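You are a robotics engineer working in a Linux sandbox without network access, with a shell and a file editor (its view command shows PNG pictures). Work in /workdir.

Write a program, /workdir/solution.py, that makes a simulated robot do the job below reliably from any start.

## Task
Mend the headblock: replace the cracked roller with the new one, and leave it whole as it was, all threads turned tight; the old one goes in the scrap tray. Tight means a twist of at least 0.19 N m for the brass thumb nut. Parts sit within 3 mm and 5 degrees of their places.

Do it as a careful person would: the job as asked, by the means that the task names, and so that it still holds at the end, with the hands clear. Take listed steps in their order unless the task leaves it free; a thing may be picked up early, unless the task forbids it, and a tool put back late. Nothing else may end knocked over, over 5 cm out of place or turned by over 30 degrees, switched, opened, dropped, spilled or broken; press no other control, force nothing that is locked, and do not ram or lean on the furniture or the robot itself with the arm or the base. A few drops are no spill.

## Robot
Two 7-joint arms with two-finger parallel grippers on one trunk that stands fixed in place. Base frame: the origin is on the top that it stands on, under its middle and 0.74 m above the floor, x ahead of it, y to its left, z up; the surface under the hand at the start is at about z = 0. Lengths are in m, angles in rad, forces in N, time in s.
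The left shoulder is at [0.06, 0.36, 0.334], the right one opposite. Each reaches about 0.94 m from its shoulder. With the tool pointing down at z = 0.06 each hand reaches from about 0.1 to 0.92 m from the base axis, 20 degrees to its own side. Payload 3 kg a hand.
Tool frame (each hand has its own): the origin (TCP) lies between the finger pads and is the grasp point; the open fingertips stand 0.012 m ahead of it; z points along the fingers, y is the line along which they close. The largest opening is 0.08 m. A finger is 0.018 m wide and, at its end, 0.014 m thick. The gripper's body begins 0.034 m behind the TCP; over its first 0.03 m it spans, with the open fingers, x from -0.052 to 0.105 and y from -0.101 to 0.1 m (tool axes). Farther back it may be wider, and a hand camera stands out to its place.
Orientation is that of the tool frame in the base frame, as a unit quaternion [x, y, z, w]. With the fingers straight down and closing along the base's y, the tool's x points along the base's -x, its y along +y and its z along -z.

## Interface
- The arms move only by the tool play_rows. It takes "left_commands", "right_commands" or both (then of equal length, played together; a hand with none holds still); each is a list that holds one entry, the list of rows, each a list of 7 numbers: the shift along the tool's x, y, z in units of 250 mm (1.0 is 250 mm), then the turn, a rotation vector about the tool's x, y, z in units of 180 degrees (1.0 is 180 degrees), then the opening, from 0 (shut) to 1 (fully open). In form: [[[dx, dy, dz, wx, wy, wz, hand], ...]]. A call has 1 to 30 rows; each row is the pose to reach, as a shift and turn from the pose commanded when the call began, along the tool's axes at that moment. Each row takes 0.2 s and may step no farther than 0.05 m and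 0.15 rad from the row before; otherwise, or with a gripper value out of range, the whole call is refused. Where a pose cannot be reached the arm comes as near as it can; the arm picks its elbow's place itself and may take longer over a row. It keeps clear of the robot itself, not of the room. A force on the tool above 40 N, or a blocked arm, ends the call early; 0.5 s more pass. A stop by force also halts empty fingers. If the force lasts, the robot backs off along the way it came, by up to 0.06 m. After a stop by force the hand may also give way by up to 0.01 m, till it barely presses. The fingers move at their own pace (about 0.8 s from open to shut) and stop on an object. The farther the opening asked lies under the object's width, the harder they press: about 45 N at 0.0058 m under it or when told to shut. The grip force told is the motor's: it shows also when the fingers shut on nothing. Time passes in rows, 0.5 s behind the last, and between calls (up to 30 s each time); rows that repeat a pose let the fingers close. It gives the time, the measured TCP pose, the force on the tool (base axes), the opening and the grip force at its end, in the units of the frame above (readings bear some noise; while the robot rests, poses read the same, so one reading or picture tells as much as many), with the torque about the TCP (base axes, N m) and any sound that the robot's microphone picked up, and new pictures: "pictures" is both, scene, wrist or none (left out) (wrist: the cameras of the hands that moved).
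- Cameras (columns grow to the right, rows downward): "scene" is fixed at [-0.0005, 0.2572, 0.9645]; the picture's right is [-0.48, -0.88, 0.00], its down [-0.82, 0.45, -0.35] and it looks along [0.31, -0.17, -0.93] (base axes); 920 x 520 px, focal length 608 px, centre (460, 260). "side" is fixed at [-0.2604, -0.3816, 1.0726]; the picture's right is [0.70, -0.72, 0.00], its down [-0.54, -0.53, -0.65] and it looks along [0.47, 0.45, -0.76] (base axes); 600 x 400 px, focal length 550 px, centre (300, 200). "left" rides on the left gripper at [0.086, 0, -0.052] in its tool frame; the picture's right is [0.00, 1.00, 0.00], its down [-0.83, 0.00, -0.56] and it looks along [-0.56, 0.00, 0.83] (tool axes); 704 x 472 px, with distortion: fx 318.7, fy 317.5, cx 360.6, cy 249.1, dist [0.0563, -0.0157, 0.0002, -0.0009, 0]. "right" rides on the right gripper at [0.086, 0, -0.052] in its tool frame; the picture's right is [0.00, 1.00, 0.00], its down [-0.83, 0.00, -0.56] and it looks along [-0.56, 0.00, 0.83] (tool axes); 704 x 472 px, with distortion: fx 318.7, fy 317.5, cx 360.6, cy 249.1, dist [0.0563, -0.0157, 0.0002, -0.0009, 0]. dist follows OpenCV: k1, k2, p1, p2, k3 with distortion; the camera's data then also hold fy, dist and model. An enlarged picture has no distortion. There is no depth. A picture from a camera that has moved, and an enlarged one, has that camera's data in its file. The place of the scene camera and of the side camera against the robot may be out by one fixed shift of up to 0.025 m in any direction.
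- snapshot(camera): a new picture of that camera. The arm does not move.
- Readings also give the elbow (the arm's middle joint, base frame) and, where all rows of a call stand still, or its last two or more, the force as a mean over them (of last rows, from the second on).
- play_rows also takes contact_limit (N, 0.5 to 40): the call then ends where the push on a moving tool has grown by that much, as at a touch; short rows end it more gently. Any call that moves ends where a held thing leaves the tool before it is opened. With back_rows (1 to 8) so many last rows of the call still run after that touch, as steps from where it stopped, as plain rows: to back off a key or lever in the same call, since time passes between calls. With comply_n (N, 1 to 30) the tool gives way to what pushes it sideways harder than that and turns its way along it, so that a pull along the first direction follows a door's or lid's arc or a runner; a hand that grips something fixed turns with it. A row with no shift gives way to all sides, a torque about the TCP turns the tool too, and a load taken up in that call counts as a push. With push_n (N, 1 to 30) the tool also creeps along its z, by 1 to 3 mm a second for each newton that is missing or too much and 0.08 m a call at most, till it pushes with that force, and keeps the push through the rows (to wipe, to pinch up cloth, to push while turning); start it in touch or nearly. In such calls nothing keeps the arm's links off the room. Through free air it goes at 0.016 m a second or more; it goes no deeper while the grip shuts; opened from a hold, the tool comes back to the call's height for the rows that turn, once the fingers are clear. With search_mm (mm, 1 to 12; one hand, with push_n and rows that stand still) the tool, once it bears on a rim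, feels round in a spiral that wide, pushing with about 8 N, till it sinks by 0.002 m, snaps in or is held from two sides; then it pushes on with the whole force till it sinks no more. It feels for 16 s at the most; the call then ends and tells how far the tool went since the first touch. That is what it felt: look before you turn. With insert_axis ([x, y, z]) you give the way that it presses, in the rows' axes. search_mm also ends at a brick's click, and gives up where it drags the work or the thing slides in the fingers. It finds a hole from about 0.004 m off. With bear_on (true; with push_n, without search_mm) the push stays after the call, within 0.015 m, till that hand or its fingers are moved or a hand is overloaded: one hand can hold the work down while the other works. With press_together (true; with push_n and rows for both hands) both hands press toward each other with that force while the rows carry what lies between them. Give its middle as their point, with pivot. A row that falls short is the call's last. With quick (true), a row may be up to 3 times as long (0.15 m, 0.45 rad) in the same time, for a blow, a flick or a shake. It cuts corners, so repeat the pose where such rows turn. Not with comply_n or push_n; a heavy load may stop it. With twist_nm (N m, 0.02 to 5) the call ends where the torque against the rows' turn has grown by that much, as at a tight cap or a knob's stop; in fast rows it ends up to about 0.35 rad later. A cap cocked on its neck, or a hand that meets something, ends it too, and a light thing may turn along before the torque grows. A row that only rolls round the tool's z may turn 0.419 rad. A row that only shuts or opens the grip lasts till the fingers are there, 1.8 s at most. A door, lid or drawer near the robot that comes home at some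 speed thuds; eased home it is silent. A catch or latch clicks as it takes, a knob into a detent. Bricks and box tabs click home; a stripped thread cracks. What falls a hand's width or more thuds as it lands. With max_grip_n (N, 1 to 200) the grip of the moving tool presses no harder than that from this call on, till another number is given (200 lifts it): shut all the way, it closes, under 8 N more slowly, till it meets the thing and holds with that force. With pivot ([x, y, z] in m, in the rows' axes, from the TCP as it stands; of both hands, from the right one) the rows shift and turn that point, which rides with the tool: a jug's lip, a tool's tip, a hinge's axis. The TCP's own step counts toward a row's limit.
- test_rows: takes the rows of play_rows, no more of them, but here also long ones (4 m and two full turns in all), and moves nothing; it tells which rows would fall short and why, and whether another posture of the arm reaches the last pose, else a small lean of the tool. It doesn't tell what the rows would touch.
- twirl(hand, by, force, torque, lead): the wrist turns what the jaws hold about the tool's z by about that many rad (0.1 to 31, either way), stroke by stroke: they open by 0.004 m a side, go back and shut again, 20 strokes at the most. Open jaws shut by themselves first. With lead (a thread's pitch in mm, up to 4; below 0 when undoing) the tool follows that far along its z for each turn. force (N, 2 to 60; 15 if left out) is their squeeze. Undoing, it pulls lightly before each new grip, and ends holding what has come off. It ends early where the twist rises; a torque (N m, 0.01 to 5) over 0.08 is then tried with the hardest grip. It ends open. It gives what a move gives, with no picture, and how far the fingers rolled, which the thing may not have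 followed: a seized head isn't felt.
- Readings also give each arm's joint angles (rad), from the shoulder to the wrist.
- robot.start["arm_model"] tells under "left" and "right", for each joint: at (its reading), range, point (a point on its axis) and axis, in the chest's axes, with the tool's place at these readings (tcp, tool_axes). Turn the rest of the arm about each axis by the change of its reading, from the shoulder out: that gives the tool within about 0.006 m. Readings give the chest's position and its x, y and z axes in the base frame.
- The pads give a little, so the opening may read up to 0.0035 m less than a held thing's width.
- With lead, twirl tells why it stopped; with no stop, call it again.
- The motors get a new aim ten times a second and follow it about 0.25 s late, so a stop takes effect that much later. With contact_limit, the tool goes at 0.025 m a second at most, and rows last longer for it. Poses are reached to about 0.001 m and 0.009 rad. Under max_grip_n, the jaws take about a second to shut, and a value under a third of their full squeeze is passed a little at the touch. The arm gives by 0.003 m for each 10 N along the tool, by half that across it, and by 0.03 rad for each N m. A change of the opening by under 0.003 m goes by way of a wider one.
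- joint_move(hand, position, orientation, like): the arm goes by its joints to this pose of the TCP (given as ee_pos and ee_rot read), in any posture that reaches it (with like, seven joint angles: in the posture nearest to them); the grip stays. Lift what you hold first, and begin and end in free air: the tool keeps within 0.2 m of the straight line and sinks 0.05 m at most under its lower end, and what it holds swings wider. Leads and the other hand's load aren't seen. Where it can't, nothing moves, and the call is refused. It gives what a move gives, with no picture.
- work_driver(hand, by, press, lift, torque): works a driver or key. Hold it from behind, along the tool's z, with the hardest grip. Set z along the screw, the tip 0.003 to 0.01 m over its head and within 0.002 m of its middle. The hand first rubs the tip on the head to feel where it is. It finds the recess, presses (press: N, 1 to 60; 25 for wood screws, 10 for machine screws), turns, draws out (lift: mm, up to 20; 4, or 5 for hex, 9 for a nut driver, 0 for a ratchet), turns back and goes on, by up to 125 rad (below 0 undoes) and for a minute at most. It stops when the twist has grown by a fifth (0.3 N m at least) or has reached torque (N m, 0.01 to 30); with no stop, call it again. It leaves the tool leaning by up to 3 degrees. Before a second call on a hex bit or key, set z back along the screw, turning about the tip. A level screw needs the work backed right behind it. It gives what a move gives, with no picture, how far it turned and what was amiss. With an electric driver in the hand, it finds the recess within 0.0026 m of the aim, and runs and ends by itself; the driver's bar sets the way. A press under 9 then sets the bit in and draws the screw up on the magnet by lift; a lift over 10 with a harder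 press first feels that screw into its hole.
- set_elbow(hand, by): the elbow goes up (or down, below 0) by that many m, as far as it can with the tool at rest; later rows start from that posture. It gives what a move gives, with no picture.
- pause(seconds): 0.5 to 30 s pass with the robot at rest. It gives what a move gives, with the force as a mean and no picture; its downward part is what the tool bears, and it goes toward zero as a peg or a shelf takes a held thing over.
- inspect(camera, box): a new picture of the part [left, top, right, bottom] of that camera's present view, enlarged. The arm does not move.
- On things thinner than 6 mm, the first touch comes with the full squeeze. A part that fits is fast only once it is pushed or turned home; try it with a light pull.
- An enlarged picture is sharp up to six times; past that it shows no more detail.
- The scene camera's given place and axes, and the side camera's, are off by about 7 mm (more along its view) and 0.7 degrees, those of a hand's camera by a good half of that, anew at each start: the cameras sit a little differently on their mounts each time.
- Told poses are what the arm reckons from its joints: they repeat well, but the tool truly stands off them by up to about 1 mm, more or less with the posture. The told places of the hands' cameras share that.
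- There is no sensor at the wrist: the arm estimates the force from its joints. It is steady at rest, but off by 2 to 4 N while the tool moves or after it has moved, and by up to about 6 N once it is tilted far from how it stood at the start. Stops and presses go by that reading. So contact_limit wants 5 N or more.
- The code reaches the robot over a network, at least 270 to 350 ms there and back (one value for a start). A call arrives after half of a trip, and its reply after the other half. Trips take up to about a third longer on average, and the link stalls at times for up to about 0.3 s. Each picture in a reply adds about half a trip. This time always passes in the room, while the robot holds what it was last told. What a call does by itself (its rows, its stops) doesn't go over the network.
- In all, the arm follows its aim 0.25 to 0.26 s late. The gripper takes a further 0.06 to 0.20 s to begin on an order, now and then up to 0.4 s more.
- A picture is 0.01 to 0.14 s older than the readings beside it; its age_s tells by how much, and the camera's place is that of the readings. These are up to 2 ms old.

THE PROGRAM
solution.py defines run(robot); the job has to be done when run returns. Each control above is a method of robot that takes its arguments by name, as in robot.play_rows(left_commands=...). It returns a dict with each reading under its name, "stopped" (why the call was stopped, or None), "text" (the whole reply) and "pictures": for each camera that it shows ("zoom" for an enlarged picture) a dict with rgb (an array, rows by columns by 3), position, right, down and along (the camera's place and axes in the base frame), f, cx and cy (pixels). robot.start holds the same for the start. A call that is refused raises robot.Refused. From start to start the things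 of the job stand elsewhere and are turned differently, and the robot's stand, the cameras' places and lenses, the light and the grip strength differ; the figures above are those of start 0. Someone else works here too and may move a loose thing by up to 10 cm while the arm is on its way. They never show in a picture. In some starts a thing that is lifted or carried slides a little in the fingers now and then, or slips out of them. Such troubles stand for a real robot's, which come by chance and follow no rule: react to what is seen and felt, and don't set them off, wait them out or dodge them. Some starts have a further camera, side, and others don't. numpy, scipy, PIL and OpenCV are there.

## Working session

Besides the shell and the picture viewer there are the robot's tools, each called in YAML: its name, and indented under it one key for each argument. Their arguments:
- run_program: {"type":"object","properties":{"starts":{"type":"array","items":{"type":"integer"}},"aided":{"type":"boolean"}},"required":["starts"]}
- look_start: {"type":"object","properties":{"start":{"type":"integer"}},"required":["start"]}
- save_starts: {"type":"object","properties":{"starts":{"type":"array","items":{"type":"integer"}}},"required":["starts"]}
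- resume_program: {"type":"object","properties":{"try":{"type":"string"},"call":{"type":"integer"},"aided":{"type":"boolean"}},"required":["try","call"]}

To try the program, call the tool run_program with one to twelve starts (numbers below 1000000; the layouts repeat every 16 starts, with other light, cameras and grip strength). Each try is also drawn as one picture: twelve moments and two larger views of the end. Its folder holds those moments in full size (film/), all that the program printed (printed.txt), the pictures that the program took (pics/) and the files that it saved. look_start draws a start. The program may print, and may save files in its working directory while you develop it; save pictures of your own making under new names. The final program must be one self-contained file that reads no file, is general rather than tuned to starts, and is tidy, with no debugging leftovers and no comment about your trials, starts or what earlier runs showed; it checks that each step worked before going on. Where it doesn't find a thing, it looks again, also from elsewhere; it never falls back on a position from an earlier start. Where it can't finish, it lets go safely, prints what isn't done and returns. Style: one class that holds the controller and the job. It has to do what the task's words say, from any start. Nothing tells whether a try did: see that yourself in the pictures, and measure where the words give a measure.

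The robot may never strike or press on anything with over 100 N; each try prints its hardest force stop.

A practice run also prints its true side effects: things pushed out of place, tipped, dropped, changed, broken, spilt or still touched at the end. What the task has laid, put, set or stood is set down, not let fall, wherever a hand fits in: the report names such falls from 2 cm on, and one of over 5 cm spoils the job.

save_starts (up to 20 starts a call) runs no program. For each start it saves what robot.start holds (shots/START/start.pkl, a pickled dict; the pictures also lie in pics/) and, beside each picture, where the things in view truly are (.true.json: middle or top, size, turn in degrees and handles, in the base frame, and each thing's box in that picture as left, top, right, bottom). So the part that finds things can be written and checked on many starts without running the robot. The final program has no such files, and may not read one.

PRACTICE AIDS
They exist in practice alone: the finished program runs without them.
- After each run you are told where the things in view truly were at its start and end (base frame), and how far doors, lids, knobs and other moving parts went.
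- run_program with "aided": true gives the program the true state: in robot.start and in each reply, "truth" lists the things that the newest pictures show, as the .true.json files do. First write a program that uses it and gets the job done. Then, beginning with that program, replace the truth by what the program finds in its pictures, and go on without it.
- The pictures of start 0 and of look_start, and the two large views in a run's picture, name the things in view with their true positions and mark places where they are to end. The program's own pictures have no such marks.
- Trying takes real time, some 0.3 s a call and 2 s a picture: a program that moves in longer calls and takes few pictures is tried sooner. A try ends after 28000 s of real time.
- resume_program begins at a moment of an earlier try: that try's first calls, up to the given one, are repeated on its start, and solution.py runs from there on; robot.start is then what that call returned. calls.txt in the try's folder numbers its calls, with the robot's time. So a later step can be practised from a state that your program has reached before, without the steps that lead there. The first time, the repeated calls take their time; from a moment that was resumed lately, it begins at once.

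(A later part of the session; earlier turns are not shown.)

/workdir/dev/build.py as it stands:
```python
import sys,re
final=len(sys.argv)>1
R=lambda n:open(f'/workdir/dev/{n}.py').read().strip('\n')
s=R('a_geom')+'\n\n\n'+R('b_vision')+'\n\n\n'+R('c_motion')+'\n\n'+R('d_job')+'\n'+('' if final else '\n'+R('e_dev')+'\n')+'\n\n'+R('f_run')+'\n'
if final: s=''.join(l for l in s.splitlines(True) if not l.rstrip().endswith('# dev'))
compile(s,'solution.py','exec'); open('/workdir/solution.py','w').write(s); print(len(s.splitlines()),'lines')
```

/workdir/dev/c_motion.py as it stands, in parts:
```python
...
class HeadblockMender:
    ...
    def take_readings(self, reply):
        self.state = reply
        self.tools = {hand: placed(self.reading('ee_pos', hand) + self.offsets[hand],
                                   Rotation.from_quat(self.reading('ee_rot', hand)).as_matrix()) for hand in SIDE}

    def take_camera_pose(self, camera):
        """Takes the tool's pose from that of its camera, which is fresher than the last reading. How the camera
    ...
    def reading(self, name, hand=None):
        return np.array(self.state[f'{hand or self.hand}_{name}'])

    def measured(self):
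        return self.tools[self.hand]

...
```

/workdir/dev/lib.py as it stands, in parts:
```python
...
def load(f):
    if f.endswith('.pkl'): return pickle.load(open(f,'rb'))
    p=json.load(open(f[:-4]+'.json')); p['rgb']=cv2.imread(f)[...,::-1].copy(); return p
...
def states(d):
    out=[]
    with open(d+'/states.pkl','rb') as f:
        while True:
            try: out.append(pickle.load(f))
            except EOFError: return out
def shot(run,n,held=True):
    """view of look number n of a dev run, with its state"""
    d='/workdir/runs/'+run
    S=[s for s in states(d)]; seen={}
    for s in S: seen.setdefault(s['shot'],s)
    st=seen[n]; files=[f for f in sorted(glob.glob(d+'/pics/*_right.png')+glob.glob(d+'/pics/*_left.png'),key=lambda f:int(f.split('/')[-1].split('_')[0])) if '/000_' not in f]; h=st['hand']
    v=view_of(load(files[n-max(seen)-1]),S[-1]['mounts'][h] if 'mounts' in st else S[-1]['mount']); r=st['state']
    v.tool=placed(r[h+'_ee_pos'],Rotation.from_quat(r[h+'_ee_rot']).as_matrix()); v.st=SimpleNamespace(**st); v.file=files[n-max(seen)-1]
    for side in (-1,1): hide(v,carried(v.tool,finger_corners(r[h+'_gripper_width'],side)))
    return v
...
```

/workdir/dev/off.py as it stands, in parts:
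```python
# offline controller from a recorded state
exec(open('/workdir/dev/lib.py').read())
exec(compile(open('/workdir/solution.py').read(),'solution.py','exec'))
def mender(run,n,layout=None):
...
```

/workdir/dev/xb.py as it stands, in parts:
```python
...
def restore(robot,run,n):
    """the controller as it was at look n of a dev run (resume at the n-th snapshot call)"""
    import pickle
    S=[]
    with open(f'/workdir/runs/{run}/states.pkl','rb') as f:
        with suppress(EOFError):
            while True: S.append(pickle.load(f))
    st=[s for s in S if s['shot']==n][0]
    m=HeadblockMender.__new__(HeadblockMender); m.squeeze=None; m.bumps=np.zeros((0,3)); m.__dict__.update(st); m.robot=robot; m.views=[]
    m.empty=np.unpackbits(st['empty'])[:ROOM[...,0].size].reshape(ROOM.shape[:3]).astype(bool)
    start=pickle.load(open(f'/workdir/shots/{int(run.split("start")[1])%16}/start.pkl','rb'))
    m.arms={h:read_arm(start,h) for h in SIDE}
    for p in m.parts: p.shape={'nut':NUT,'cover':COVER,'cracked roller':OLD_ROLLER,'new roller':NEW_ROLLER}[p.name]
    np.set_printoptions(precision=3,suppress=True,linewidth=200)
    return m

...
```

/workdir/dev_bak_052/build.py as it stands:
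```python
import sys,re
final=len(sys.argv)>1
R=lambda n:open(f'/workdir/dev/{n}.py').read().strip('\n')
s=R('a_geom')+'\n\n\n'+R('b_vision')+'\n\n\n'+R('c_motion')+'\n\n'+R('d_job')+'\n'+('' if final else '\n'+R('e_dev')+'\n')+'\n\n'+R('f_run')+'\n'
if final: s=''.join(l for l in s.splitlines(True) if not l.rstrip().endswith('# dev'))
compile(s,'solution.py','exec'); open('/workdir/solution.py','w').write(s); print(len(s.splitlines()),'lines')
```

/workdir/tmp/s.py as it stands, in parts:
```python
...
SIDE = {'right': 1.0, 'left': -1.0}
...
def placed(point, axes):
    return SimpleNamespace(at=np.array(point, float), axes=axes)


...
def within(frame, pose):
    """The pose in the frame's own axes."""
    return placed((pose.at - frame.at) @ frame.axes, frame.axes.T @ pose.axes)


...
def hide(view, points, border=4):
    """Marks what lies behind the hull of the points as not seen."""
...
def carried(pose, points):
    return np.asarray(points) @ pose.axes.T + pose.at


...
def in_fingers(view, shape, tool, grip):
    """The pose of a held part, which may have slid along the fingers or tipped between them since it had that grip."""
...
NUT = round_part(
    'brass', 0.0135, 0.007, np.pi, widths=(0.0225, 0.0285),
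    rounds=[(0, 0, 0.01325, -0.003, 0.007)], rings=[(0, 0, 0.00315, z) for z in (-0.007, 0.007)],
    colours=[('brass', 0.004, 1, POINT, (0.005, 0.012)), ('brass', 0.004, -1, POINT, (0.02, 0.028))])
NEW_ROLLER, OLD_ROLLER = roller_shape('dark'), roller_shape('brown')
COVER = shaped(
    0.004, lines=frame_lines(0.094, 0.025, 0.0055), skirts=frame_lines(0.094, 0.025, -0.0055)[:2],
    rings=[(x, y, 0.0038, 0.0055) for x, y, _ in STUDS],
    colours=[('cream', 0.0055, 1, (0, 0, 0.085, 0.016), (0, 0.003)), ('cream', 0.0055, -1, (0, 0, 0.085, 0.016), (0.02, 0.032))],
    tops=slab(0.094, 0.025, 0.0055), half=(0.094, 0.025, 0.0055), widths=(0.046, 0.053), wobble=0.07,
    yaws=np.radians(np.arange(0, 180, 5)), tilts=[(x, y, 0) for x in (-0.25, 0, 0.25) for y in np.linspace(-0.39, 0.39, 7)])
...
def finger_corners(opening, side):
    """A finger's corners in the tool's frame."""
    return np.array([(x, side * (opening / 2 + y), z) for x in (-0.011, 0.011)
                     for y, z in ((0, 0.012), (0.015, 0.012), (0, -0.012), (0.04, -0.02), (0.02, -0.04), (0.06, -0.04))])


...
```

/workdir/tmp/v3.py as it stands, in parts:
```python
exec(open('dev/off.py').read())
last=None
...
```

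```bash
cd /workdir && python3 - <<'E'
import re
s=open('dev/xb.py').read()
s=s.replace("m.squeeze=None; m.bumps=np.zeros((0,3)); m.__dict__.update(st); m.robot=robot; m.views=[]","m.squeeze=None; m.bumps=np.zeros((0,3)); m.offsets={h:np.zeros(3) for h in SIDE}; m.camera_log={h:[] for h in SIDE}; m.__dict__.update(st); m.robot=robot; m.views=[]\n    if 'tools' not in st: m.take_readings(m.state)")
open('dev/xb.py','w').write(s)
s=open('dev/off.py').read()
s=s.replace("m.__dict__.update(st)\n","m.offsets={h:np.zeros(3) for h in SIDE}; m.__dict__.update(st)\n    if 'tools' not in st: m.take_readings(m.state)\n")
open('dev/off.py','w').write(s)
s=open('dev/lib.py').read()
s=s.replace("v.st=SimpleNamespace(**st);","v.tool=st['tools'][h] if 'tools' in st else v.tool; v.st=SimpleNamespace(**st);")
open('dev/lib.py','w').write(s)
E
python3 dev/build.py; python3 dev/undef.py; cat > tmp/v4.py <<'E'
exec(open('dev/off.py').read())
# replay the camera log offline and refit the in-hand views
run='052_start244'; d='/workdir/runs/'+run
S=states(d); seen={}
for s in S: seen.setdefault(s['shot'],s)
files=[f for f in sorted(glob.glob(d+'/pics/*_right.json')+glob.glob(d+'/pics/*_left.json'),key=lambda f:int(f.split('/')[-1].split('_')[0])) if '/000_' not in f]
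m=mender(run,1); m.camera_log={h:[] for h in SIDE}
for n,st in seen.items():
    m.hand=st['hand']; m.take_readings(st['state']); old=m.measured()
    p=json.load(open(files[n-max(seen)-1])); cam=placed(p['position'],Rotation.from_matrix(np.array([p['right'],p['down'],p['along']]).T).as_matrix())
    m.take_camera_pose(cam)
    if n<10 or 20<n<28: print(n,m.hand,m.offsets[m.hand]*1e3,(m.measured().at-old.at)*1e3)
    if st['held'] and n!=81:
        v=shot(run,n); v.clear[:]=1; tool=m.measured()
        for side in (-1,1): hide(v,carried(tool,finger_corners(m.reading('gripper_width'),side)))
        shape={'nut':NUT,'cover':COVER,'cracked roller':OLD_ROLLER,'new roller':NEW_ROLLER}[st['held'].name]
        a=in_fingers(v,shape,tool,st['grip']); b=in_fingers(shot(run,n),shape,v.tool,st['grip'])
        print(n,st['held'].name,'new q %.2f'%a.quality,within(tool,a).at*1e3,'old q %.2f'%b.quality,within(v.tool,b).at*1e3)
E
python3 tmp/v4.py
```

```text
1869 lines
undefined set()
no attr {'__dict__'}
unused methods {'mend', '__init__'}
unused {'run'}
1 right [ 0. -0.  0.] [ 0.  0. -0.]
2 right [0.1035 0.0678 0.    ] [0.3807 0.1086 0.2257]
3 right [0.1447 0.156  0.    ] [ 0.204   0.24   -0.1202]
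4 right [0.2749 0.2172 0.    ] [0.2678 0.6402 0.3634]
5 right [0.2574 0.2687 0.    ] [-0.1272  0.1644  0.1284]
6 right [0.2577 0.3281 0.    ] [0.391  0.2179 0.1897]
7 right [0.3509 0.3618 0.    ] [ 0.5814 -0.0248 -0.064 ]
8 right [0.3958 0.3102 0.    ] [ 0.1878  0.0038 -0.001 ]
9 right [0.4106 0.3312 0.    ] [0.2092 0.1703 0.0745]
15 nut new q 0.92 [0.6529 0.1164 7.8788] old q 0.88 [0.6088 0.4945 7.7887]
16 nut new q 0.91 [0.7163 0.278  7.8679] old q 0.89 [0.645  0.8498 8.4111]
17 nut new q 0.97 [0.7861 0.3166 9.142 ] old q 0.97 [0.285  0.6053 8.8346]
21 left [0. 0. 0.] [ 0.  0. -0.]
22 left [-0.0003  0.0006  0.    ] [-0.0874  0.17   -0.0784]
23 left [-0.2442  0.0066  0.    ] [ 0.0124  0.1855 -0.0515]
24 left [-0.0961 -0.2962  0.    ] [ 0.518  -0.493   0.0686]
25 left [ 0.0948 -0.1732  0.    ] [0.488  0.2283 0.0485]
26 left [ 0.0357 -0.1507  0.    ] [-0.1896  0.2312 -0.4954]
27 left [ 0.112 -0.183  0.   ] [ 0.5808 -0.1446 -0.0574]
29 nut new q 1.00 [ 0.6531 -0.4247  7.5897] old q 1.00 [ 0.9018 -0.5901  8.1147]
30 nut new q 0.97 [ 0.8895 -0.5038  7.4855] old q 0.97 [ 0.9883 -0.8334  8.0161]
31 nut new q 1.00 [ 0.9496 -0.5788  7.4057] old q 1.00 [ 0.9678 -1.1732  7.3024]
37 cover new q 0.65 [ 0.8073 -0.1519  9.5759] old q 0.59 [ 0.7411 -0.1989  9.8504]
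48 cracked roller new q 0.95 [ 0.2793 -0.4429 10.2788] old q 0.94 [ 0.3251  0.2837 10.9127]
55 new roller new q 0.96 [ 0.3522  0.0908 10.435 ] old q 0.96 [ 0.3788  0.526  10.41  ]
56 new roller new q 0.94 [ 0.7525  0.2254 10.1368] old q 0.93 [ 0.747   0.7407 10.0759]
57 new roller new q 0.83 [ 0.8296  0.2167 10.1563] old q 0.84 [ 0.5845  0.9725 10.2393]
69 cover new q 0.76 [ 0.0641 -0.3834  8.7668] old q 0.84 [ 0.1481 -0.2752  8.7076]
70 cover new q 0.76 [ 0.0151 -0.3575  8.7669] old q 0.66 [-0.537   0.0975  8.5108]
71 cover new q 0.73 [-0.1684 -0.3426  8.7326] old q 0.80 [-0.9058 -0.1131  8.3808]
72 cover new q 0.78 [-0.8915 -0.332   8.6342] old q 0.82 [-1.068  -0.2677  8.5846]
80 nut new q 0.91 [ 0.5329 -0.5091  7.6334] old q 0.47 [0.1466 0.004  1.9601]
82 nut new q 0.90 [ 0.2623 -0.4528  7.3944] old q 0.90 [ 1.0907 -0.7339  6.7825]
104 nut new q 0.85 [0.3823 0.2052 8.0306] old q 0.89 [ 0.1163 -0.1604  7.9804]
105 nut new q 0.97 [-0.1465 -0.3904  6.7949] old q 0.97 [-0.7812 -0.2735  6.5575]
106 nut new q 1.00 [-0.4154 -0.4322  6.9148] old q 1.00 [-0.3178  0.173   6.8728]
112 nut new q 0.92 [0.3561 0.1101 7.2678] old q 0.91 [0.0986 0.6849 7.2243]
122 nut new q 0.85 [ 0.2388 -0.4259  8.3618] old q 0.85 [ 0.3378 -0.5934  8.3097]
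```

```bash
cd /workdir; python3 dev/build.py
```

```text
1869 lines
```

run_program:
  starts: [248,249,250,251,252,253,260,259]

```text
start 248: the program ran to its end; ended at 996 s after 415 calls; force stops 0; side effects: none; picture: runs/054_start248/film.png
truly, at the start (base frame, m): headblock middle [0.211, 0.114, 0.035], turned -103.0 degrees; new roller middle [0.362, 0.259, 0.01], turned 106.0 degrees; head cover middle [0.211, 0.114, 0.053], turned -103.0 degrees; brass thumb nut middle [0.229, 0.19, 0.065], turned -103.0 degrees; brass thumb nut middle [0.193, 0.038, 0.065], turned -103.0 degrees; cracked roller middle [0.191, 0.082, 0.034], turned -103.0 degrees; scrap tray top [0.29, -0.085, 0.004], turned -99.0 degrees; headblock leaflet middle [0.557, 0.076, 0.133], turned -100.0 degrees; green tile block middle [0.56, 0.46, 0.048], turned 89.0 degrees; scrap tray middle [0.29, -0.085, 0.014], turned -99.0 degrees; green tour shirt middle [0.343, 0.591, 0.032], its own corners (two of the hem, then the upper outer ends) [[0.264, 0.587, 0.001], [0.336, 0.595, 0.001], [0.392, 0.493, 0.001], [0.288, 0.668, 0.001]], the middle of its top edge [0.427, 0.569, 0.005], 20% lying open; step two key middle [0.485, 0.789, 0.123], slid to -0.0 (shut 0.0, open 0.003); step one key middle [0.443, 0.789, 0.123], slid to -0.0 (shut 0.0, open 0.003); step three key middle [0.527, 0.789, 0.123], slid to -0.0 (shut 0.0, open 0.003); step four key middle [0.569, 0.789, 0.123], slid to -0.0 (shut 0.0, open 0.003); step five key middle [0.611, 0.789, 0.123], slid to -0.0 (shut 0.0, open 0.003)
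truly, at the end (base frame, m): headblock middle [0.211, 0.113, 0.035], turned -103.0 degrees; new roller middle [0.191, 0.081, 0.034], turned -176.0 degrees; head cover middle [0.211, 0.113, 0.052], turned -103.0 degrees; brass thumb nut middle [0.229, 0.189, 0.065], turned -101.0 degrees; brass thumb nut middle [0.193, 0.037, 0.065], turned -119.0 degrees; cracked roller middle [0.291, -0.084, 0.014], turned -25.0 degrees; scrap tray top [0.29, -0.085, 0.004], turned -99.0 degrees; scrap tray middle [0.29, -0.085, 0.014], turned -99.0 degrees; headblock leaflet middle [0.557, 0.076, 0.133], turned -100.0 degrees; red tour shirt middle [0.337, -0.369, 0.032], its own corners (two of the hem, then the upper outer ends) [[0.416, -0.365, 0.001], [0.344, -0.373, 0.001], [0.288, -0.271, 0.001], [0.392, -0.446, 0.001]], the middle of its top edge [0.253, -0.347, 0.005], 20% lying open; green tile block middle [0.56, 0.46, 0.048], turned 89.0 degrees; step four key middle [0.569, 0.789, 0.123], slid to -0.0 (shut 0.0, open 0.003); step five key middle [0.611, 0.789, 0.123], slid to -0.0 (shut 0.0, open 0.003)
truly, parts that move: step two key slides from 0 (shut) to 3 (open) mm: -0 at the start, -0 to -0 on the way, -0 at the end; step one key slides from 0 (shut) to 3 (open) mm: -0 at the start, -0 to -0 on the way, -0 at the end; step three key slides from 0 (shut) to 3 (open) mm: -0 at the start, -0 to -0 on the way, -0 at the end; step four key slides from 0 (shut) to 3 (open) mm: -0 at the start, -0 to -0 on the way, -0 at the end; step five key slides from 0 (shut) to 3 (open) mm: -0 at the start, -0 to -0 on the way, -0 at the end
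The headblock is mended.

start 249: the program ran to its end; ended at 1392 s after 623 calls; force stops 0; side effects: none; picture: runs/054_start249/film.png
truly, at the start (base frame, m): headblock middle [0.164, 0.01, 0.035], turned -73.0 degrees; new roller middle [0.145, 0.182, 0.01], turned -7.0 degrees; head cover middle [0.164, 0.01, 0.053], turned -73.0 degrees; brass thumb nut middle [0.141, 0.085, 0.065], turned -73.0 degrees; brass thumb nut middle [0.186, -0.064, 0.065], turned -73.0 degrees; scrap tray top [0.325, -0.205, 0.004], turned -84.0 degrees; green tile block middle [0.56, 0.36, 0.048], turned 89.0 degrees; headblock leaflet middle [0.547, -0.082, 0.133], turned -78.0 degrees; scrap tray middle [0.325, -0.205, 0.014], turned -84.0 degrees; green spares tray middle [0.295, 0.221, 0.006], turned -93.0 degrees; red tour shirt middle [0.337, -0.469, 0.032], its own corners (two of the hem, then the upper outer ends) [[0.416, -0.465, 0.001], [0.344, -0.473, 0.001], [0.288, -0.371, 0.001], [0.392, -0.546, 0.001]], the middle of its top edge [0.253, -0.447, 0.005], 20% lying open; green tour shirt middle [0.343, 0.491, 0.032], its own corners (two of the hem, then the upper outer ends) [[0.264, 0.487, 0.001], [0.336, 0.495, 0.001], [0.392, 0.393, 0.001], [0.288, 0.568, 0.001]], the middle of its top edge [0.427, 0.469, 0.005], 20% lying open
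truly, at the end (base frame, m): headblock middle [0.164, 0.011, 0.035], turned -73.0 degrees; new roller middle [0.163, -0.027, 0.034], turned 24.0 degrees; head cover middle [0.163, 0.011, 0.052], turned -73.0 degrees; brass thumb nut middle [0.142, 0.085, 0.065], turned 168.0 degrees; brass thumb nut middle [0.187, -0.064, 0.065], turned 118.0 degrees; cracked roller middle [0.326, -0.204, 0.014], turned -85.0 degrees; scrap tray top [0.325, -0.205, 0.004], turned -84.0 degrees; scrap tray middle [0.325, -0.205, 0.014], turned -84.0 degrees; headblock leaflet middle [0.547, -0.082, 0.133], turned -78.0 degrees; red tour shirt middle [0.337, -0.469, 0.032], its own corners (two of the hem, then the upper outer ends) [[0.416, -0.465, 0.001], [0.344, -0.473, 0.001], [0.288, -0.371, 0.001], [0.392, -0.546, 0.001]], the middle of its top edge [0.253, -0.447, 0.005], 20% lying open; red pedal lead middle [0.305, -0.591, -0.009]; yellow pedal lead middle [0.305, -0.607, -0.009]
truly, parts that move: step four key slides from 0 (shut) to 3 (open) mm: -0 at the start, -0 to -0 on the way, -0 at the end; step five key slides from 0 (shut) to 3 (open) mm: -0 at the start, -0 to -0 on the way, -0 at the end; step three key slides from 0 (shut) to 3 (open) mm: -0 at the start, -0 to -0 on the way, -0 at the end; step six key slides from 0 (shut) to 3 (open) mm: -0 at the start, -0 to -0 on the way, -0 at the end; step two key slides from 0 (shut) to 3 (open) mm: -0 at the start, -0 to -0 on the way, -0 at the end; step seven key slides from 0 (shut) to 3 (open) mm: -0 at the start, -0 to -0 on the way, -0 at the end; step one key slides from 0 (shut) to 3 (open) mm: -0 at the start, -0 to -0 on the way, -0 at the end
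put the cover on: the arm finds no way to the cover.
put the cover on: the arm finds no way to the cover.
put the cover on: the seat of the cover does not show.
do up the first nut: the nut slipped out of the fingers.
The headblock is mended.

start 250: the program ran to its end; ended at 1033 s after 439 calls; force stops 0; side effects: none; picture: runs/054_start250/film.png
truly, at the start (base frame, m): headblock middle [0.215, 0.032, 0.035], turned -118.0 degrees; new roller middle [0.262, 0.188, 0.01], turned 5.0 degrees; head cover middle [0.215, 0.032, 0.053], turned -118.0 degrees; brass thumb nut middle [0.252, 0.101, 0.065], turned -118.0 degrees; brass thumb nut middle [0.179, -0.037, 0.065], turned -118.0 degrees; cracked roller middle [0.188, 0.005, 0.034], turned -118.0 degrees; scrap tray top [0.283, -0.187, 0.004], turned -76.0 degrees; green tile block middle [0.51, 0.41, 0.048], turned 89.0 degrees; headblock leaflet middle [0.459, 0.142, 0.133], turned -80.0 degrees
truly, at the end (base frame, m): headblock middle [0.215, 0.031, 0.035], turned -118.0 degrees; new roller middle [0.188, 0.005, 0.034], turned -151.0 degrees; head cover middle [0.216, 0.032, 0.052], turned -118.0 degrees; brass thumb nut middle [0.252, 0.1, 0.065], turned -126.0 degrees; brass thumb nut middle [0.178, -0.037, 0.065], turned -52.0 degrees; cracked roller middle [0.284, -0.186, 0.014], turned -100.0 degrees; scrap tray top [0.283, -0.188, 0.004], turned -76.0 degrees; scrap tray middle [0.283, -0.188, 0.014], turned -76.0 degrees; red tour shirt middle [0.287, -0.419, 0.032], its own corners (two of the hem, then the upper outer ends) [[0.366, -0.415, 0.001], [0.294, -0.423, 0.001], [0.238, -0.321, 0.001], [0.342, -0.496, 0.001]], the middle of its top edge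 [0.203, -0.397, 0.005], 20% lying open; headblock leaflet middle [0.459, 0.142, 0.133], turned -80.0 degrees; red pedal lead middle [0.255, -0.541, -0.009]; yellow pedal lead middle [0.255, -0.557, -0.009]; green pedal lead middle [0.255, -0.573, -0.009]; blue pedal lead middle [0.255, -0.59, -0.009]
The headblock is mended.

start 251: the program ran to its end; ended at 948 s after 407 calls; force stops 0; side effects: none; picture: runs/054_start251/film.png
truly, at the start (base frame, m): headblock middle [0.258, 0.101, 0.035], turned -130.0 degrees; new roller middle [0.236, 0.308, 0.014], turned -112.0 degrees; head cover middle [0.258, 0.101, 0.053], turned -130.0 degrees; brass thumb nut middle [0.308, 0.16, 0.065], turned -130.0 degrees; brass thumb nut middle [0.208, 0.041, 0.065], turned -130.0 degrees; scrap tray top [0.254, -0.142, 0.004], turned -103.0 degrees; green tile block middle [0.56, 0.41, 0.048], turned 89.0 degrees; headblock leaflet middle [0.556, 0.144, 0.133], turned -76.0 degrees; step one key middle [0.443, 0.739, 0.123], slid to -0.0 (shut 0.0, open 0.003); green tour shirt middle [0.343, 0.541, 0.032], its own corners (two of the hem, then the upper outer ends) [[0.264, 0.537, 0.001], [0.336, 0.545, 0.001], [0.392, 0.443, 0.001], [0.288, 0.618, 0.001]], the middle of its top edge [0.427, 0.519, 0.005], 20% lying open; step two key middle [0.485, 0.739, 0.123], slid to -0.0 (shut 0.0, open 0.003); step three key middle [0.527, 0.739, 0.123], slid to -0.0 (shut 0.0, open 0.003); step four key middle [0.569, 0.739, 0.123], slid to -0.0 (shut 0.0, open 0.003); step five key middle [0.611, 0.739, 0.123], slid to -0.0 (shut 0.0, open 0.003); fifth c synthesiser key middle [0.275, 0.745, 0.124], turned to -0.0 degrees (shut 0.0, open 4.0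); fourth b synthesiser key middle [0.253, 0.739, 0.124], turned to -0.0 degrees (shut 0.0, open 4.0)
truly, at the end (base frame, m): headblock middle [0.258, 0.099, 0.035], turned -130.0 degrees; new roller middle [0.226, 0.079, 0.034], turned 173.0 degrees; head cover middle [0.259, 0.099, 0.052], turned -130.0 degrees; brass thumb nut middle [0.308, 0.159, 0.065], turned -162.0 degrees; brass thumb nut middle [0.208, 0.039, 0.065], turned -160.0 degrees; cracked roller middle [0.254, -0.142, 0.014], turned 155.0 degrees; scrap tray top [0.254, -0.142, 0.004], turned -103.0 degrees; scrap tray middle [0.254, -0.142, 0.014], turned -103.0 degrees; red tour shirt middle [0.337, -0.419, 0.032], its own corners (two of the hem, then the upper outer ends) [[0.416, -0.415, 0.001], [0.344, -0.423, 0.001], [0.288, -0.321, 0.001], [0.392, -0.496, 0.001]], the middle of its top edge [0.253, -0.397, 0.005], 20% lying open; step four key middle [0.569, 0.739, 0.123], slid to -0.0 (shut 0.0, open 0.003); step five key middle [0.611, 0.739, 0.123], slid to -0.0 (shut 0.0, open 0.003); step three key middle [0.527, 0.739, 0.123], slid to -0.0 (shut 0.0, open 0.003); step six key middle [0.653, 0.739, 0.123], slid to -0.0 (shut 0.0, open 0.003); step two key middle [0.485, 0.739, 0.123], slid to -0.0 (shut 0.0, open 0.003); step seven key middle [0.695, 0.739, 0.123], slid to -0.0 (shut 0.0, open 0.003); step one key middle [0.443, 0.739, 0.123], slid to -0.0 (shut 0.0, open 0.003)
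truly, parts that move: step one key slides from 0 (shut) to 3 (open) mm: -0 at the start, -0 to -0 on the way, -0 at the end; step two key slides from 0 (shut) to 3 (open) mm: -0 at the start, -0 to -0 on the way, -0 at the end; step three key slides from 0 (shut) to 3 (open) mm: -0 at the start, -0 to -0 on the way, -0 at the end; step four key slides from 0 (shut) to 3 (open) mm: -0 at the start, -0 to -0 on the way, -0 at the end; step five key slides from 0 (shut) to 3 (open) mm: -0 at the start, -0 to -0 on the way, -0 at the end; fifth c synthesiser key turns from 0 (shut) to 4 (open) degrees: -0 at the start, -0 to -0 on the way, -0 at the end; fourth b synthesiser key turns from 0 (shut) to 4 (open) degrees: -0 at the start, -0 to -0 on the way, -0 at the end; step six key slides from 0 (shut) to 3 (open) mm: -0 at the start, -0 to -0 on the way, -0 at the end
The headblock is mended.

start 252: the program crashed; ended at 488 s after 185 calls; force stops 0; side effects: none; picture: runs/054_start252/film.png
truly, at the start (base frame, m): headblock middle [0.25, 0.123, 0.035], turned -80.0 degrees; new roller middle [0.367, 0.246, 0.01], turned -110.0 degrees; head cover middle [0.25, 0.123, 0.053], turned -80.0 degrees; brass thumb nut middle [0.237, 0.2, 0.065], turned -80.0 degrees; brass thumb nut middle [0.263, 0.046, 0.065], turned -80.0 degrees; cracked roller middle [0.244, 0.085, 0.034], turned -80.0 degrees; scrap tray top [0.282, -0.089, 0.004], turned -108.0 degrees; headblock leaflet middle [0.542, 0.154, 0.133], turned -88.0 degrees; green tile block middle [0.56, 0.46, 0.048], turned 89.0 degrees; green tour shirt middle [0.343, 0.591, 0.032], its own corners (two of the hem, then the upper outer ends) [[0.264, 0.587, 0.001], [0.336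, 0.595, 0.001], [0.392, 0.493, 0.001], [0.288, 0.668, 0.001]], the middle of its top edge [0.427, 0.569, 0.005], 20% lying open; step one key middle [0.443, 0.789, 0.123], slid to -0.0 (shut 0.0, open 0.003); step two key middle [0.485, 0.789, 0.123], slid to -0.0 (shut 0.0, open 0.003); step three key middle [0.527, 0.789, 0.123], slid to -0.0 (shut 0.0, open 0.003); step four key middle [0.569, 0.789, 0.123], slid to -0.0 (shut 0.0, open 0.003); step five key middle [0.611, 0.789, 0.123], slid to -0.0 (shut 0.0, open 0.003); fifth c synthesiser key middle [0.275, 0.795, 0.124], turned to -0.0 degrees (shut 0.0, open 4.0)
truly, at the end (base frame, m): headblock middle [0.25, 0.123, 0.035], turned -80.0 degrees; new roller middle [0.367, 0.246, 0.01], turned -110.0 degrees; head cover middle [0.25, 0.123, 0.053], turned -80.0 degrees; brass thumb nut middle [0.381, 0.331, 0.007], turned -22.0 degrees; brass thumb nut middle [0.145, 0.012, 0.013], turned -23.0 degrees; cracked roller middle [0.245, 0.085, 0.034], turned -80.0 degrees; scrap tray top [0.282, -0.089, 0.004], turned -108.0 degrees; headblock leaflet middle [0.542, 0.154, 0.133], turned -88.0 degrees; green tile block middle [0.56, 0.46, 0.048], turned 89.0 degrees; scrap tray middle [0.282, -0.089, 0.014], turned -108.0 degrees; green spares tray middle [0.272, 0.324, 0.006], turned -90.0 degrees; step four key middle [0.569, 0.789, 0.123], slid to -0.0 (shut 0.0, open 0.003); step five key middle [0.611, 0.789, 0.123], slid to -0.0 (shut 0.0, open 0.003)
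truly, parts that move: step one key slides from 0 (shut) to 3 (open) mm: -0 at the start, -0 to -0 on the way, -0 at the end; step two key slides from 0 (shut) to 3 (open) mm: -0 at the start, -0 to -0 on the way, -0 at the end; step three key slides from 0 (shut) to 3 (open) mm: -0 at the start, -0 to -0 on the way, -0 at the end; step four key slides from 0 (shut) to 3 (open) mm: -0 at the start, -0 to -0 on the way, -0 at the end; step five key slides from 0 (shut) to 3 (open) mm: -0 at the start, -0 to -0 on the way, -0 at the end; fifth c synthesiser key turns from 0 (shut) to 4 (open) degrees: -0 at the start, -0 to -0 on the way, -0 at the end
take off the second nut: the nut slipped out of the fingers.
Traceback (most recent call last):
  File "solution.py", line 1869, in run
    HeadblockMender(robot).mend()
    ~~~~~~~~~~~~~~~~~~~~~~~~~~~^^
  File "solution.py", line 1845, in mend
    while steps and self.attempt(*steps[0]):
                    ~~~~~~~~~~~~^^^^^^^^^^^
  File "solution.py", line 1822, in attempt
    self.recover(part)
    ~~~~~~~~~~~~^^^^^^
  File "solution.py", line 1506, in recover
    if not self.find_fallen(part, views, part.pose.at, 0.15):
           ~~~~~~~~~~~~~~~~^^^^^^^^^^^^^^^^^^^^^^^^^^^^^^^^^
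  File "solution.py", line 1162, in find_fallen
    found = self.believable(tumbled(views, part.shape, middle, reach, self.known_tops(part)), part.shape, 0.4)
                            ~~~~~~~^^^^^^^^^^^^^^^^^^^^^^^^^^^^^^^^^^^^^^^^^^^^^^^^^^^^^^^^^
  File "solution.py", line 523, in tumbled
    for spot in likely_poses(views, shape.blob, at_height(middle, shape.half[2] + height), reach, shape.yaws)]
                ~~~~~~~~~~~~^^^^^^^^^^^^^^^^^^^^^^^^^^^^^^^^^^^^^^^^^^^^^^^^^^^^^^^^^^^^^^^^^^^^^^^^^^^^^^^^^
  File "solution.py", line 484, in likely_poses
    scores.append(sum(cv2.filter2D(maps[key], -1, kernels[key].astype(np.float32)) for key in maps))
                  ~~~^^^^^^^^^^^^^^^^^^^^^^^^^^^^^^^^^^^^^^^^^^^^^^^^^^^^^^^^^^^^^^^^^^^^^^^^^^^^^^
  File "solution.py", line 484, in <genexpr>
    scores.append(sum(cv2.filter2D(maps[key], -1, kernels[key].astype(np.float32)) for key in maps))
                      ~~~~~~~~~~~~^^^^^^^^^^^^^^^^^^^^^^^^^^^^^^^^^^^^^^^^^^^^^^^^
cv2.error: OpenCV(4.12.0) :-1: error: (-5:Bad argument) in function 'filter2D'
> Overload resolution failed:
>  - src is not a numpy array, neither a scalar
>  - Expected Ptr<cv::UMat> for argument 'src'

start 253: the program ran to its end; ended at 999 s after 433 calls; force stops 0; side effects: none; picture: runs/054_start253/film.png
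truly, at the start (base frame, m): headblock middle [0.303, -0.039, 0.035], turned -137.0 degrees; new roller middle [0.124, 0.157, 0.01], turned 144.0 degrees; head cover middle [0.303, -0.039, 0.053], turned -137.0 degrees; brass thumb nut middle [0.361, 0.014, 0.065], turned -137.0 degrees; brass thumb nut middle [0.246, -0.092, 0.065], turned -137.0 degrees; cracked roller middle [0.268, -0.054, 0.034], turned -137.0 degrees; scrap tray top [0.296, -0.313, 0.004], turned -116.0 degrees; green tile block middle [0.56, 0.26, 0.048], turned 89.0 degrees; headblock leaflet middle [0.543, -0.022, 0.133], turned -86.0 degrees; scrap tray middle [0.296, -0.313, 0.014], turned -116.0 degrees; red tour shirt middle [0.337, -0.569, 0.032], its own corners (two of the hem, then the upper outer ends) [[0.416, -0.565, 0.001], [0.344, -0.573, 0.001], [0.288, -0.471, 0.001], [0.392, -0.646, 0.001]], the middle of its top edge [0.253, -0.547, 0.005], 20% lying open; green spares tray middle [0.319, 0.171, 0.006], turned -77.0 degrees; green tour shirt middle [0.343, 0.391, 0.032], its own corners (two of the hem, then the upper outer ends) [[0.264, 0.387, 0.001], [0.336, 0.395, 0.001], [0.392, 0.293, 0.001], [0.288, 0.468, 0.001]], the middle of its top edge [0.427, 0.369, 0.005], 20% lying open; step five key middle [0.611, 0.589, 0.123], slid to -0.0 (shut 0.0, open 0.003); step four key middle [0.569, 0.589, 0.123], slid to -0.0 (shut 0.0, open 0.003); step six key middle [0.653, 0.589, 0.123], slid to -0.0 (shut 0.0, open 0.003)
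truly, at the end (base frame, m): headblock middle [0.304, -0.039, 0.035], turned -137.0 degrees; new roller middle [0.269, -0.055, 0.034], turned 154.0 degrees; head cover middle [0.303, -0.039, 0.052], turned -137.0 degrees; brass thumb nut middle [0.361, 0.014, 0.065], turned -100.0 degrees; brass thumb nut middle [0.247, -0.093, 0.065], turned 172.0 degrees; cracked roller middle [0.296, -0.312, 0.014], turned -115.0 degrees; scrap tray top [0.296, -0.314, 0.004], turned -116.0 degrees; scrap tray middle [0.296, -0.314, 0.014], turned -116.0 degrees; red tour shirt middle [0.337, -0.569, 0.032], its own corners (two of the hem, then the upper outer ends) [[0.416, -0.565, 0.001], [0.344, -0.573, 0.001], [0.288, -0.471, 0.001], [0.392, -0.646, 0.001]], the middle of its top edge [0.253, -0.547, 0.005], 20% lying open; headblock leaflet middle [0.543, -0.022, 0.133], turned -86.0 degrees; red pedal lead middle [0.305, -0.691, -0.009]; yellow pedal lead middle [0.305, -0.707, -0.009]
truly, parts that move: step five key slides from 0 (shut) to 3 (open) mm: -0 at the start, -0 to -0 on the way, -0 at the end; step four key slides from 0 (shut) to 3 (open) mm: -0 at the start, -0 to -0 on the way, -0 at the end; step six key slides from 0 (shut) to 3 (open) mm: -0 at the start, -0 to -0 on the way, -0 at the end; step three key slides from 0 (shut) to 3 (open) mm: -0 at the start, -0 to -0 on the way, -0 at the end; step two key slides from 0 (shut) to 3 (open) mm: -0 at the start, -0 to -0 on the way, -0 at the end; drum machine tempo knob turns from 0 (shut) to 270 (open) degrees: 135 at the start, 135 to 135 on the way, 135 at the end; step seven key slides from 0 (shut) to 3 (open) mm: -0 at the start, -0 to -0 on the way, -0 at the end; drum machine voice knob turns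 from 0 (shut) to 120 (open) degrees: 0 at the start, 0 to 0 on the way, 0 at the end
The headblock is mended.

start 260: the program ran to its end; ended at 1022 s after 438 calls; force stops 0; side effects: none; picture: runs/054_start260/film.png
truly, at the start (base frame, m): headblock middle [0.337, -0.009, 0.035], turned -89.0 degrees; new roller middle [0.235, 0.133, 0.01], turned -106.0 degrees; head cover middle [0.337, -0.009, 0.053], turned -89.0 degrees; brass thumb nut middle [0.337, 0.069, 0.065], turned -89.0 degrees; brass thumb nut middle [0.338, -0.087, 0.065], turned -89.0 degrees; cracked roller middle [0.326, -0.045, 0.034], turned -89.0 degrees; scrap tray top [0.147, -0.086, 0.004], turned -61.0 degrees; headblock leaflet middle [0.543, -0.045, 0.133], turned -86.0 degrees; green tile block middle [0.56, 0.36, 0.048], turned 89.0 degrees; green spares tray middle [0.326, 0.262, 0.006], turned -107.0 degrees; red tour shirt middle [0.337, -0.469, 0.032], its own corners (two of the hem, then the upper outer ends) [[0.416, -0.465, 0.001], [0.344, -0.473, 0.001], [0.288, -0.371, 0.001], [0.392, -0.546, 0.001]], the middle of its top edge [0.253, -0.447, 0.005], 20% lying open; scrap tray middle [0.147, -0.086, 0.014], turned -61.0 degrees; green tour shirt middle [0.343, 0.491, 0.032], its own corners (two of the hem, then the upper outer ends) [[0.264, 0.487, 0.001], [0.336, 0.495, 0.001], [0.392, 0.393, 0.001], [0.288, 0.568, 0.001]], the middle of its top edge [0.427, 0.469, 0.005], 20% lying open
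truly, at the end (base frame, m): headblock middle [0.336, -0.01, 0.035], turned -89.0 degrees; new roller middle [0.325, -0.046, 0.034], turned -142.0 degrees; head cover middle [0.335, -0.01, 0.052], turned -89.0 degrees; brass thumb nut middle [0.335, 0.068, 0.065], turned -73.0 degrees; brass thumb nut middle [0.337, -0.088, 0.065], turned 97.0 degrees; cracked roller middle [0.148, -0.085, 0.014], turned 125.0 degrees; scrap tray top [0.147, -0.086, 0.004], turned -61.0 degrees; scrap tray middle [0.147, -0.086, 0.014], turned -61.0 degrees; green spares tray middle [0.326, 0.262, 0.006], turned -107.0 degrees; headblock leaflet middle [0.543, -0.045, 0.133], turned -86.0 degrees
truly, parts that move: step four key slides from 0 (shut) to 3 (open) mm: -0 at the start, -0 to -0 on the way, -0 at the end; step five key slides from 0 (shut) to 3 (open) mm: -0 at the start, -0 to -0 on the way, -0 at the end; step three key slides from 0 (shut) to 3 (open) mm: -0 at the start, -0 to -0 on the way, -0 at the end; step six key slides from 0 (shut) to 3 (open) mm: -0 at the start, -0 to -0 on the way, -0 at the end; step two key slides from 0 (shut) to 3 (open) mm: -0 at the start, -0 to -0 on the way, -0 at the end; step seven key slides from 0 (shut) to 3 (open) mm: -0 at the start, -0 to -0 on the way, -0 at the end; step one key slides from 0 (shut) to 3 (open) mm: -0 at the start, -0 to -0 on the way, -0 at the end
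The headblock is mended.

start 259: the program ran to its end; ended at 1108 s after 497 calls; force stops 0; side effects: none; picture: runs/054_start259/film.png
truly, at the start (base frame, m): headblock middle [0.236, 0.025, 0.035], turned -87.0 degrees; new roller middle [0.066, 0.143, 0.01], turned 16.0 degrees; head cover middle [0.236, 0.025, 0.053], turned -87.0 degrees; brass thumb nut middle [0.232, 0.103, 0.065], turned -87.0 degrees; brass thumb nut middle [0.241, -0.053, 0.065], turned -87.0 degrees; cracked roller middle [0.226, -0.012, 0.034], turned -87.0 degrees; scrap tray top [0.236, -0.183, 0.004], turned -84.0 degrees; green tile block middle [0.56, 0.36, 0.048], turned 89.0 degrees; headblock leaflet middle [0.482, -0.008, 0.133], turned -79.0 degrees; green tour shirt middle [0.343, 0.491, 0.032], its own corners (two of the hem, then the upper outer ends) [[0.264, 0.487, 0.001], [0.336, 0.495, 0.001], [0.392, 0.393, 0.001], [0.288, 0.568, 0.001]], the middle of its top edge [0.427, 0.469, 0.005], 20% lying open; green spares tray middle [0.27, 0.26, 0.006], turned -90.0 degrees; red tour shirt middle [0.337, -0.469, 0.032], its own corners (two of the hem, then the upper outer ends) [[0.416, -0.465, 0.001], [0.344, -0.473, 0.001], [0.288, -0.371, 0.001], [0.392, -0.546, 0.001]], the middle of its top edge [0.253, -0.447, 0.005], 20% lying open; step five key middle [0.611, 0.689, 0.123], slid to -0.0 (shut 0.0, open 0.003); step four key middle [0.569, 0.689, 0.123], slid to -0.0 (shut 0.0, open 0.003)
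truly, at the end (base frame, m): headblock middle [0.235, 0.026, 0.035], turned -87.0 degrees; new roller middle [0.225, -0.011, 0.034], turned 26.0 degrees; head cover middle [0.234, 0.026, 0.052], turned -87.0 degrees; brass thumb nut middle [0.231, 0.103, 0.065], turned -51.0 degrees; brass thumb nut middle [0.24, -0.052, 0.065], turned -144.0 degrees; cracked roller middle [0.238, -0.183, 0.014], turned -85.0 degrees; scrap tray top [0.237, -0.184, 0.004], turned -84.0 degrees; scrap tray middle [0.237, -0.184, 0.014], turned -84.0 degrees; headblock leaflet middle [0.482, -0.008, 0.133], turned -79.0 degrees; red tour shirt middle [0.337, -0.469, 0.032], its own corners (two of the hem, then the upper outer ends) [[0.416, -0.465, 0.001], [0.344, -0.473, 0.001], [0.288, -0.371, 0.001], [0.392, -0.546, 0.001]], the middle of its top edge [0.253, -0.447, 0.005], 20% lying open
truly, parts that move: step five key slides from 0 (shut) to 3 (open) mm: -0 at the start, -0 to -0 on the way, -0 at the end; step four key slides from 0 (shut) to 3 (open) mm: -0 at the start, -0 to -0 on the way, -0 at the end
The headblock is mended.
```

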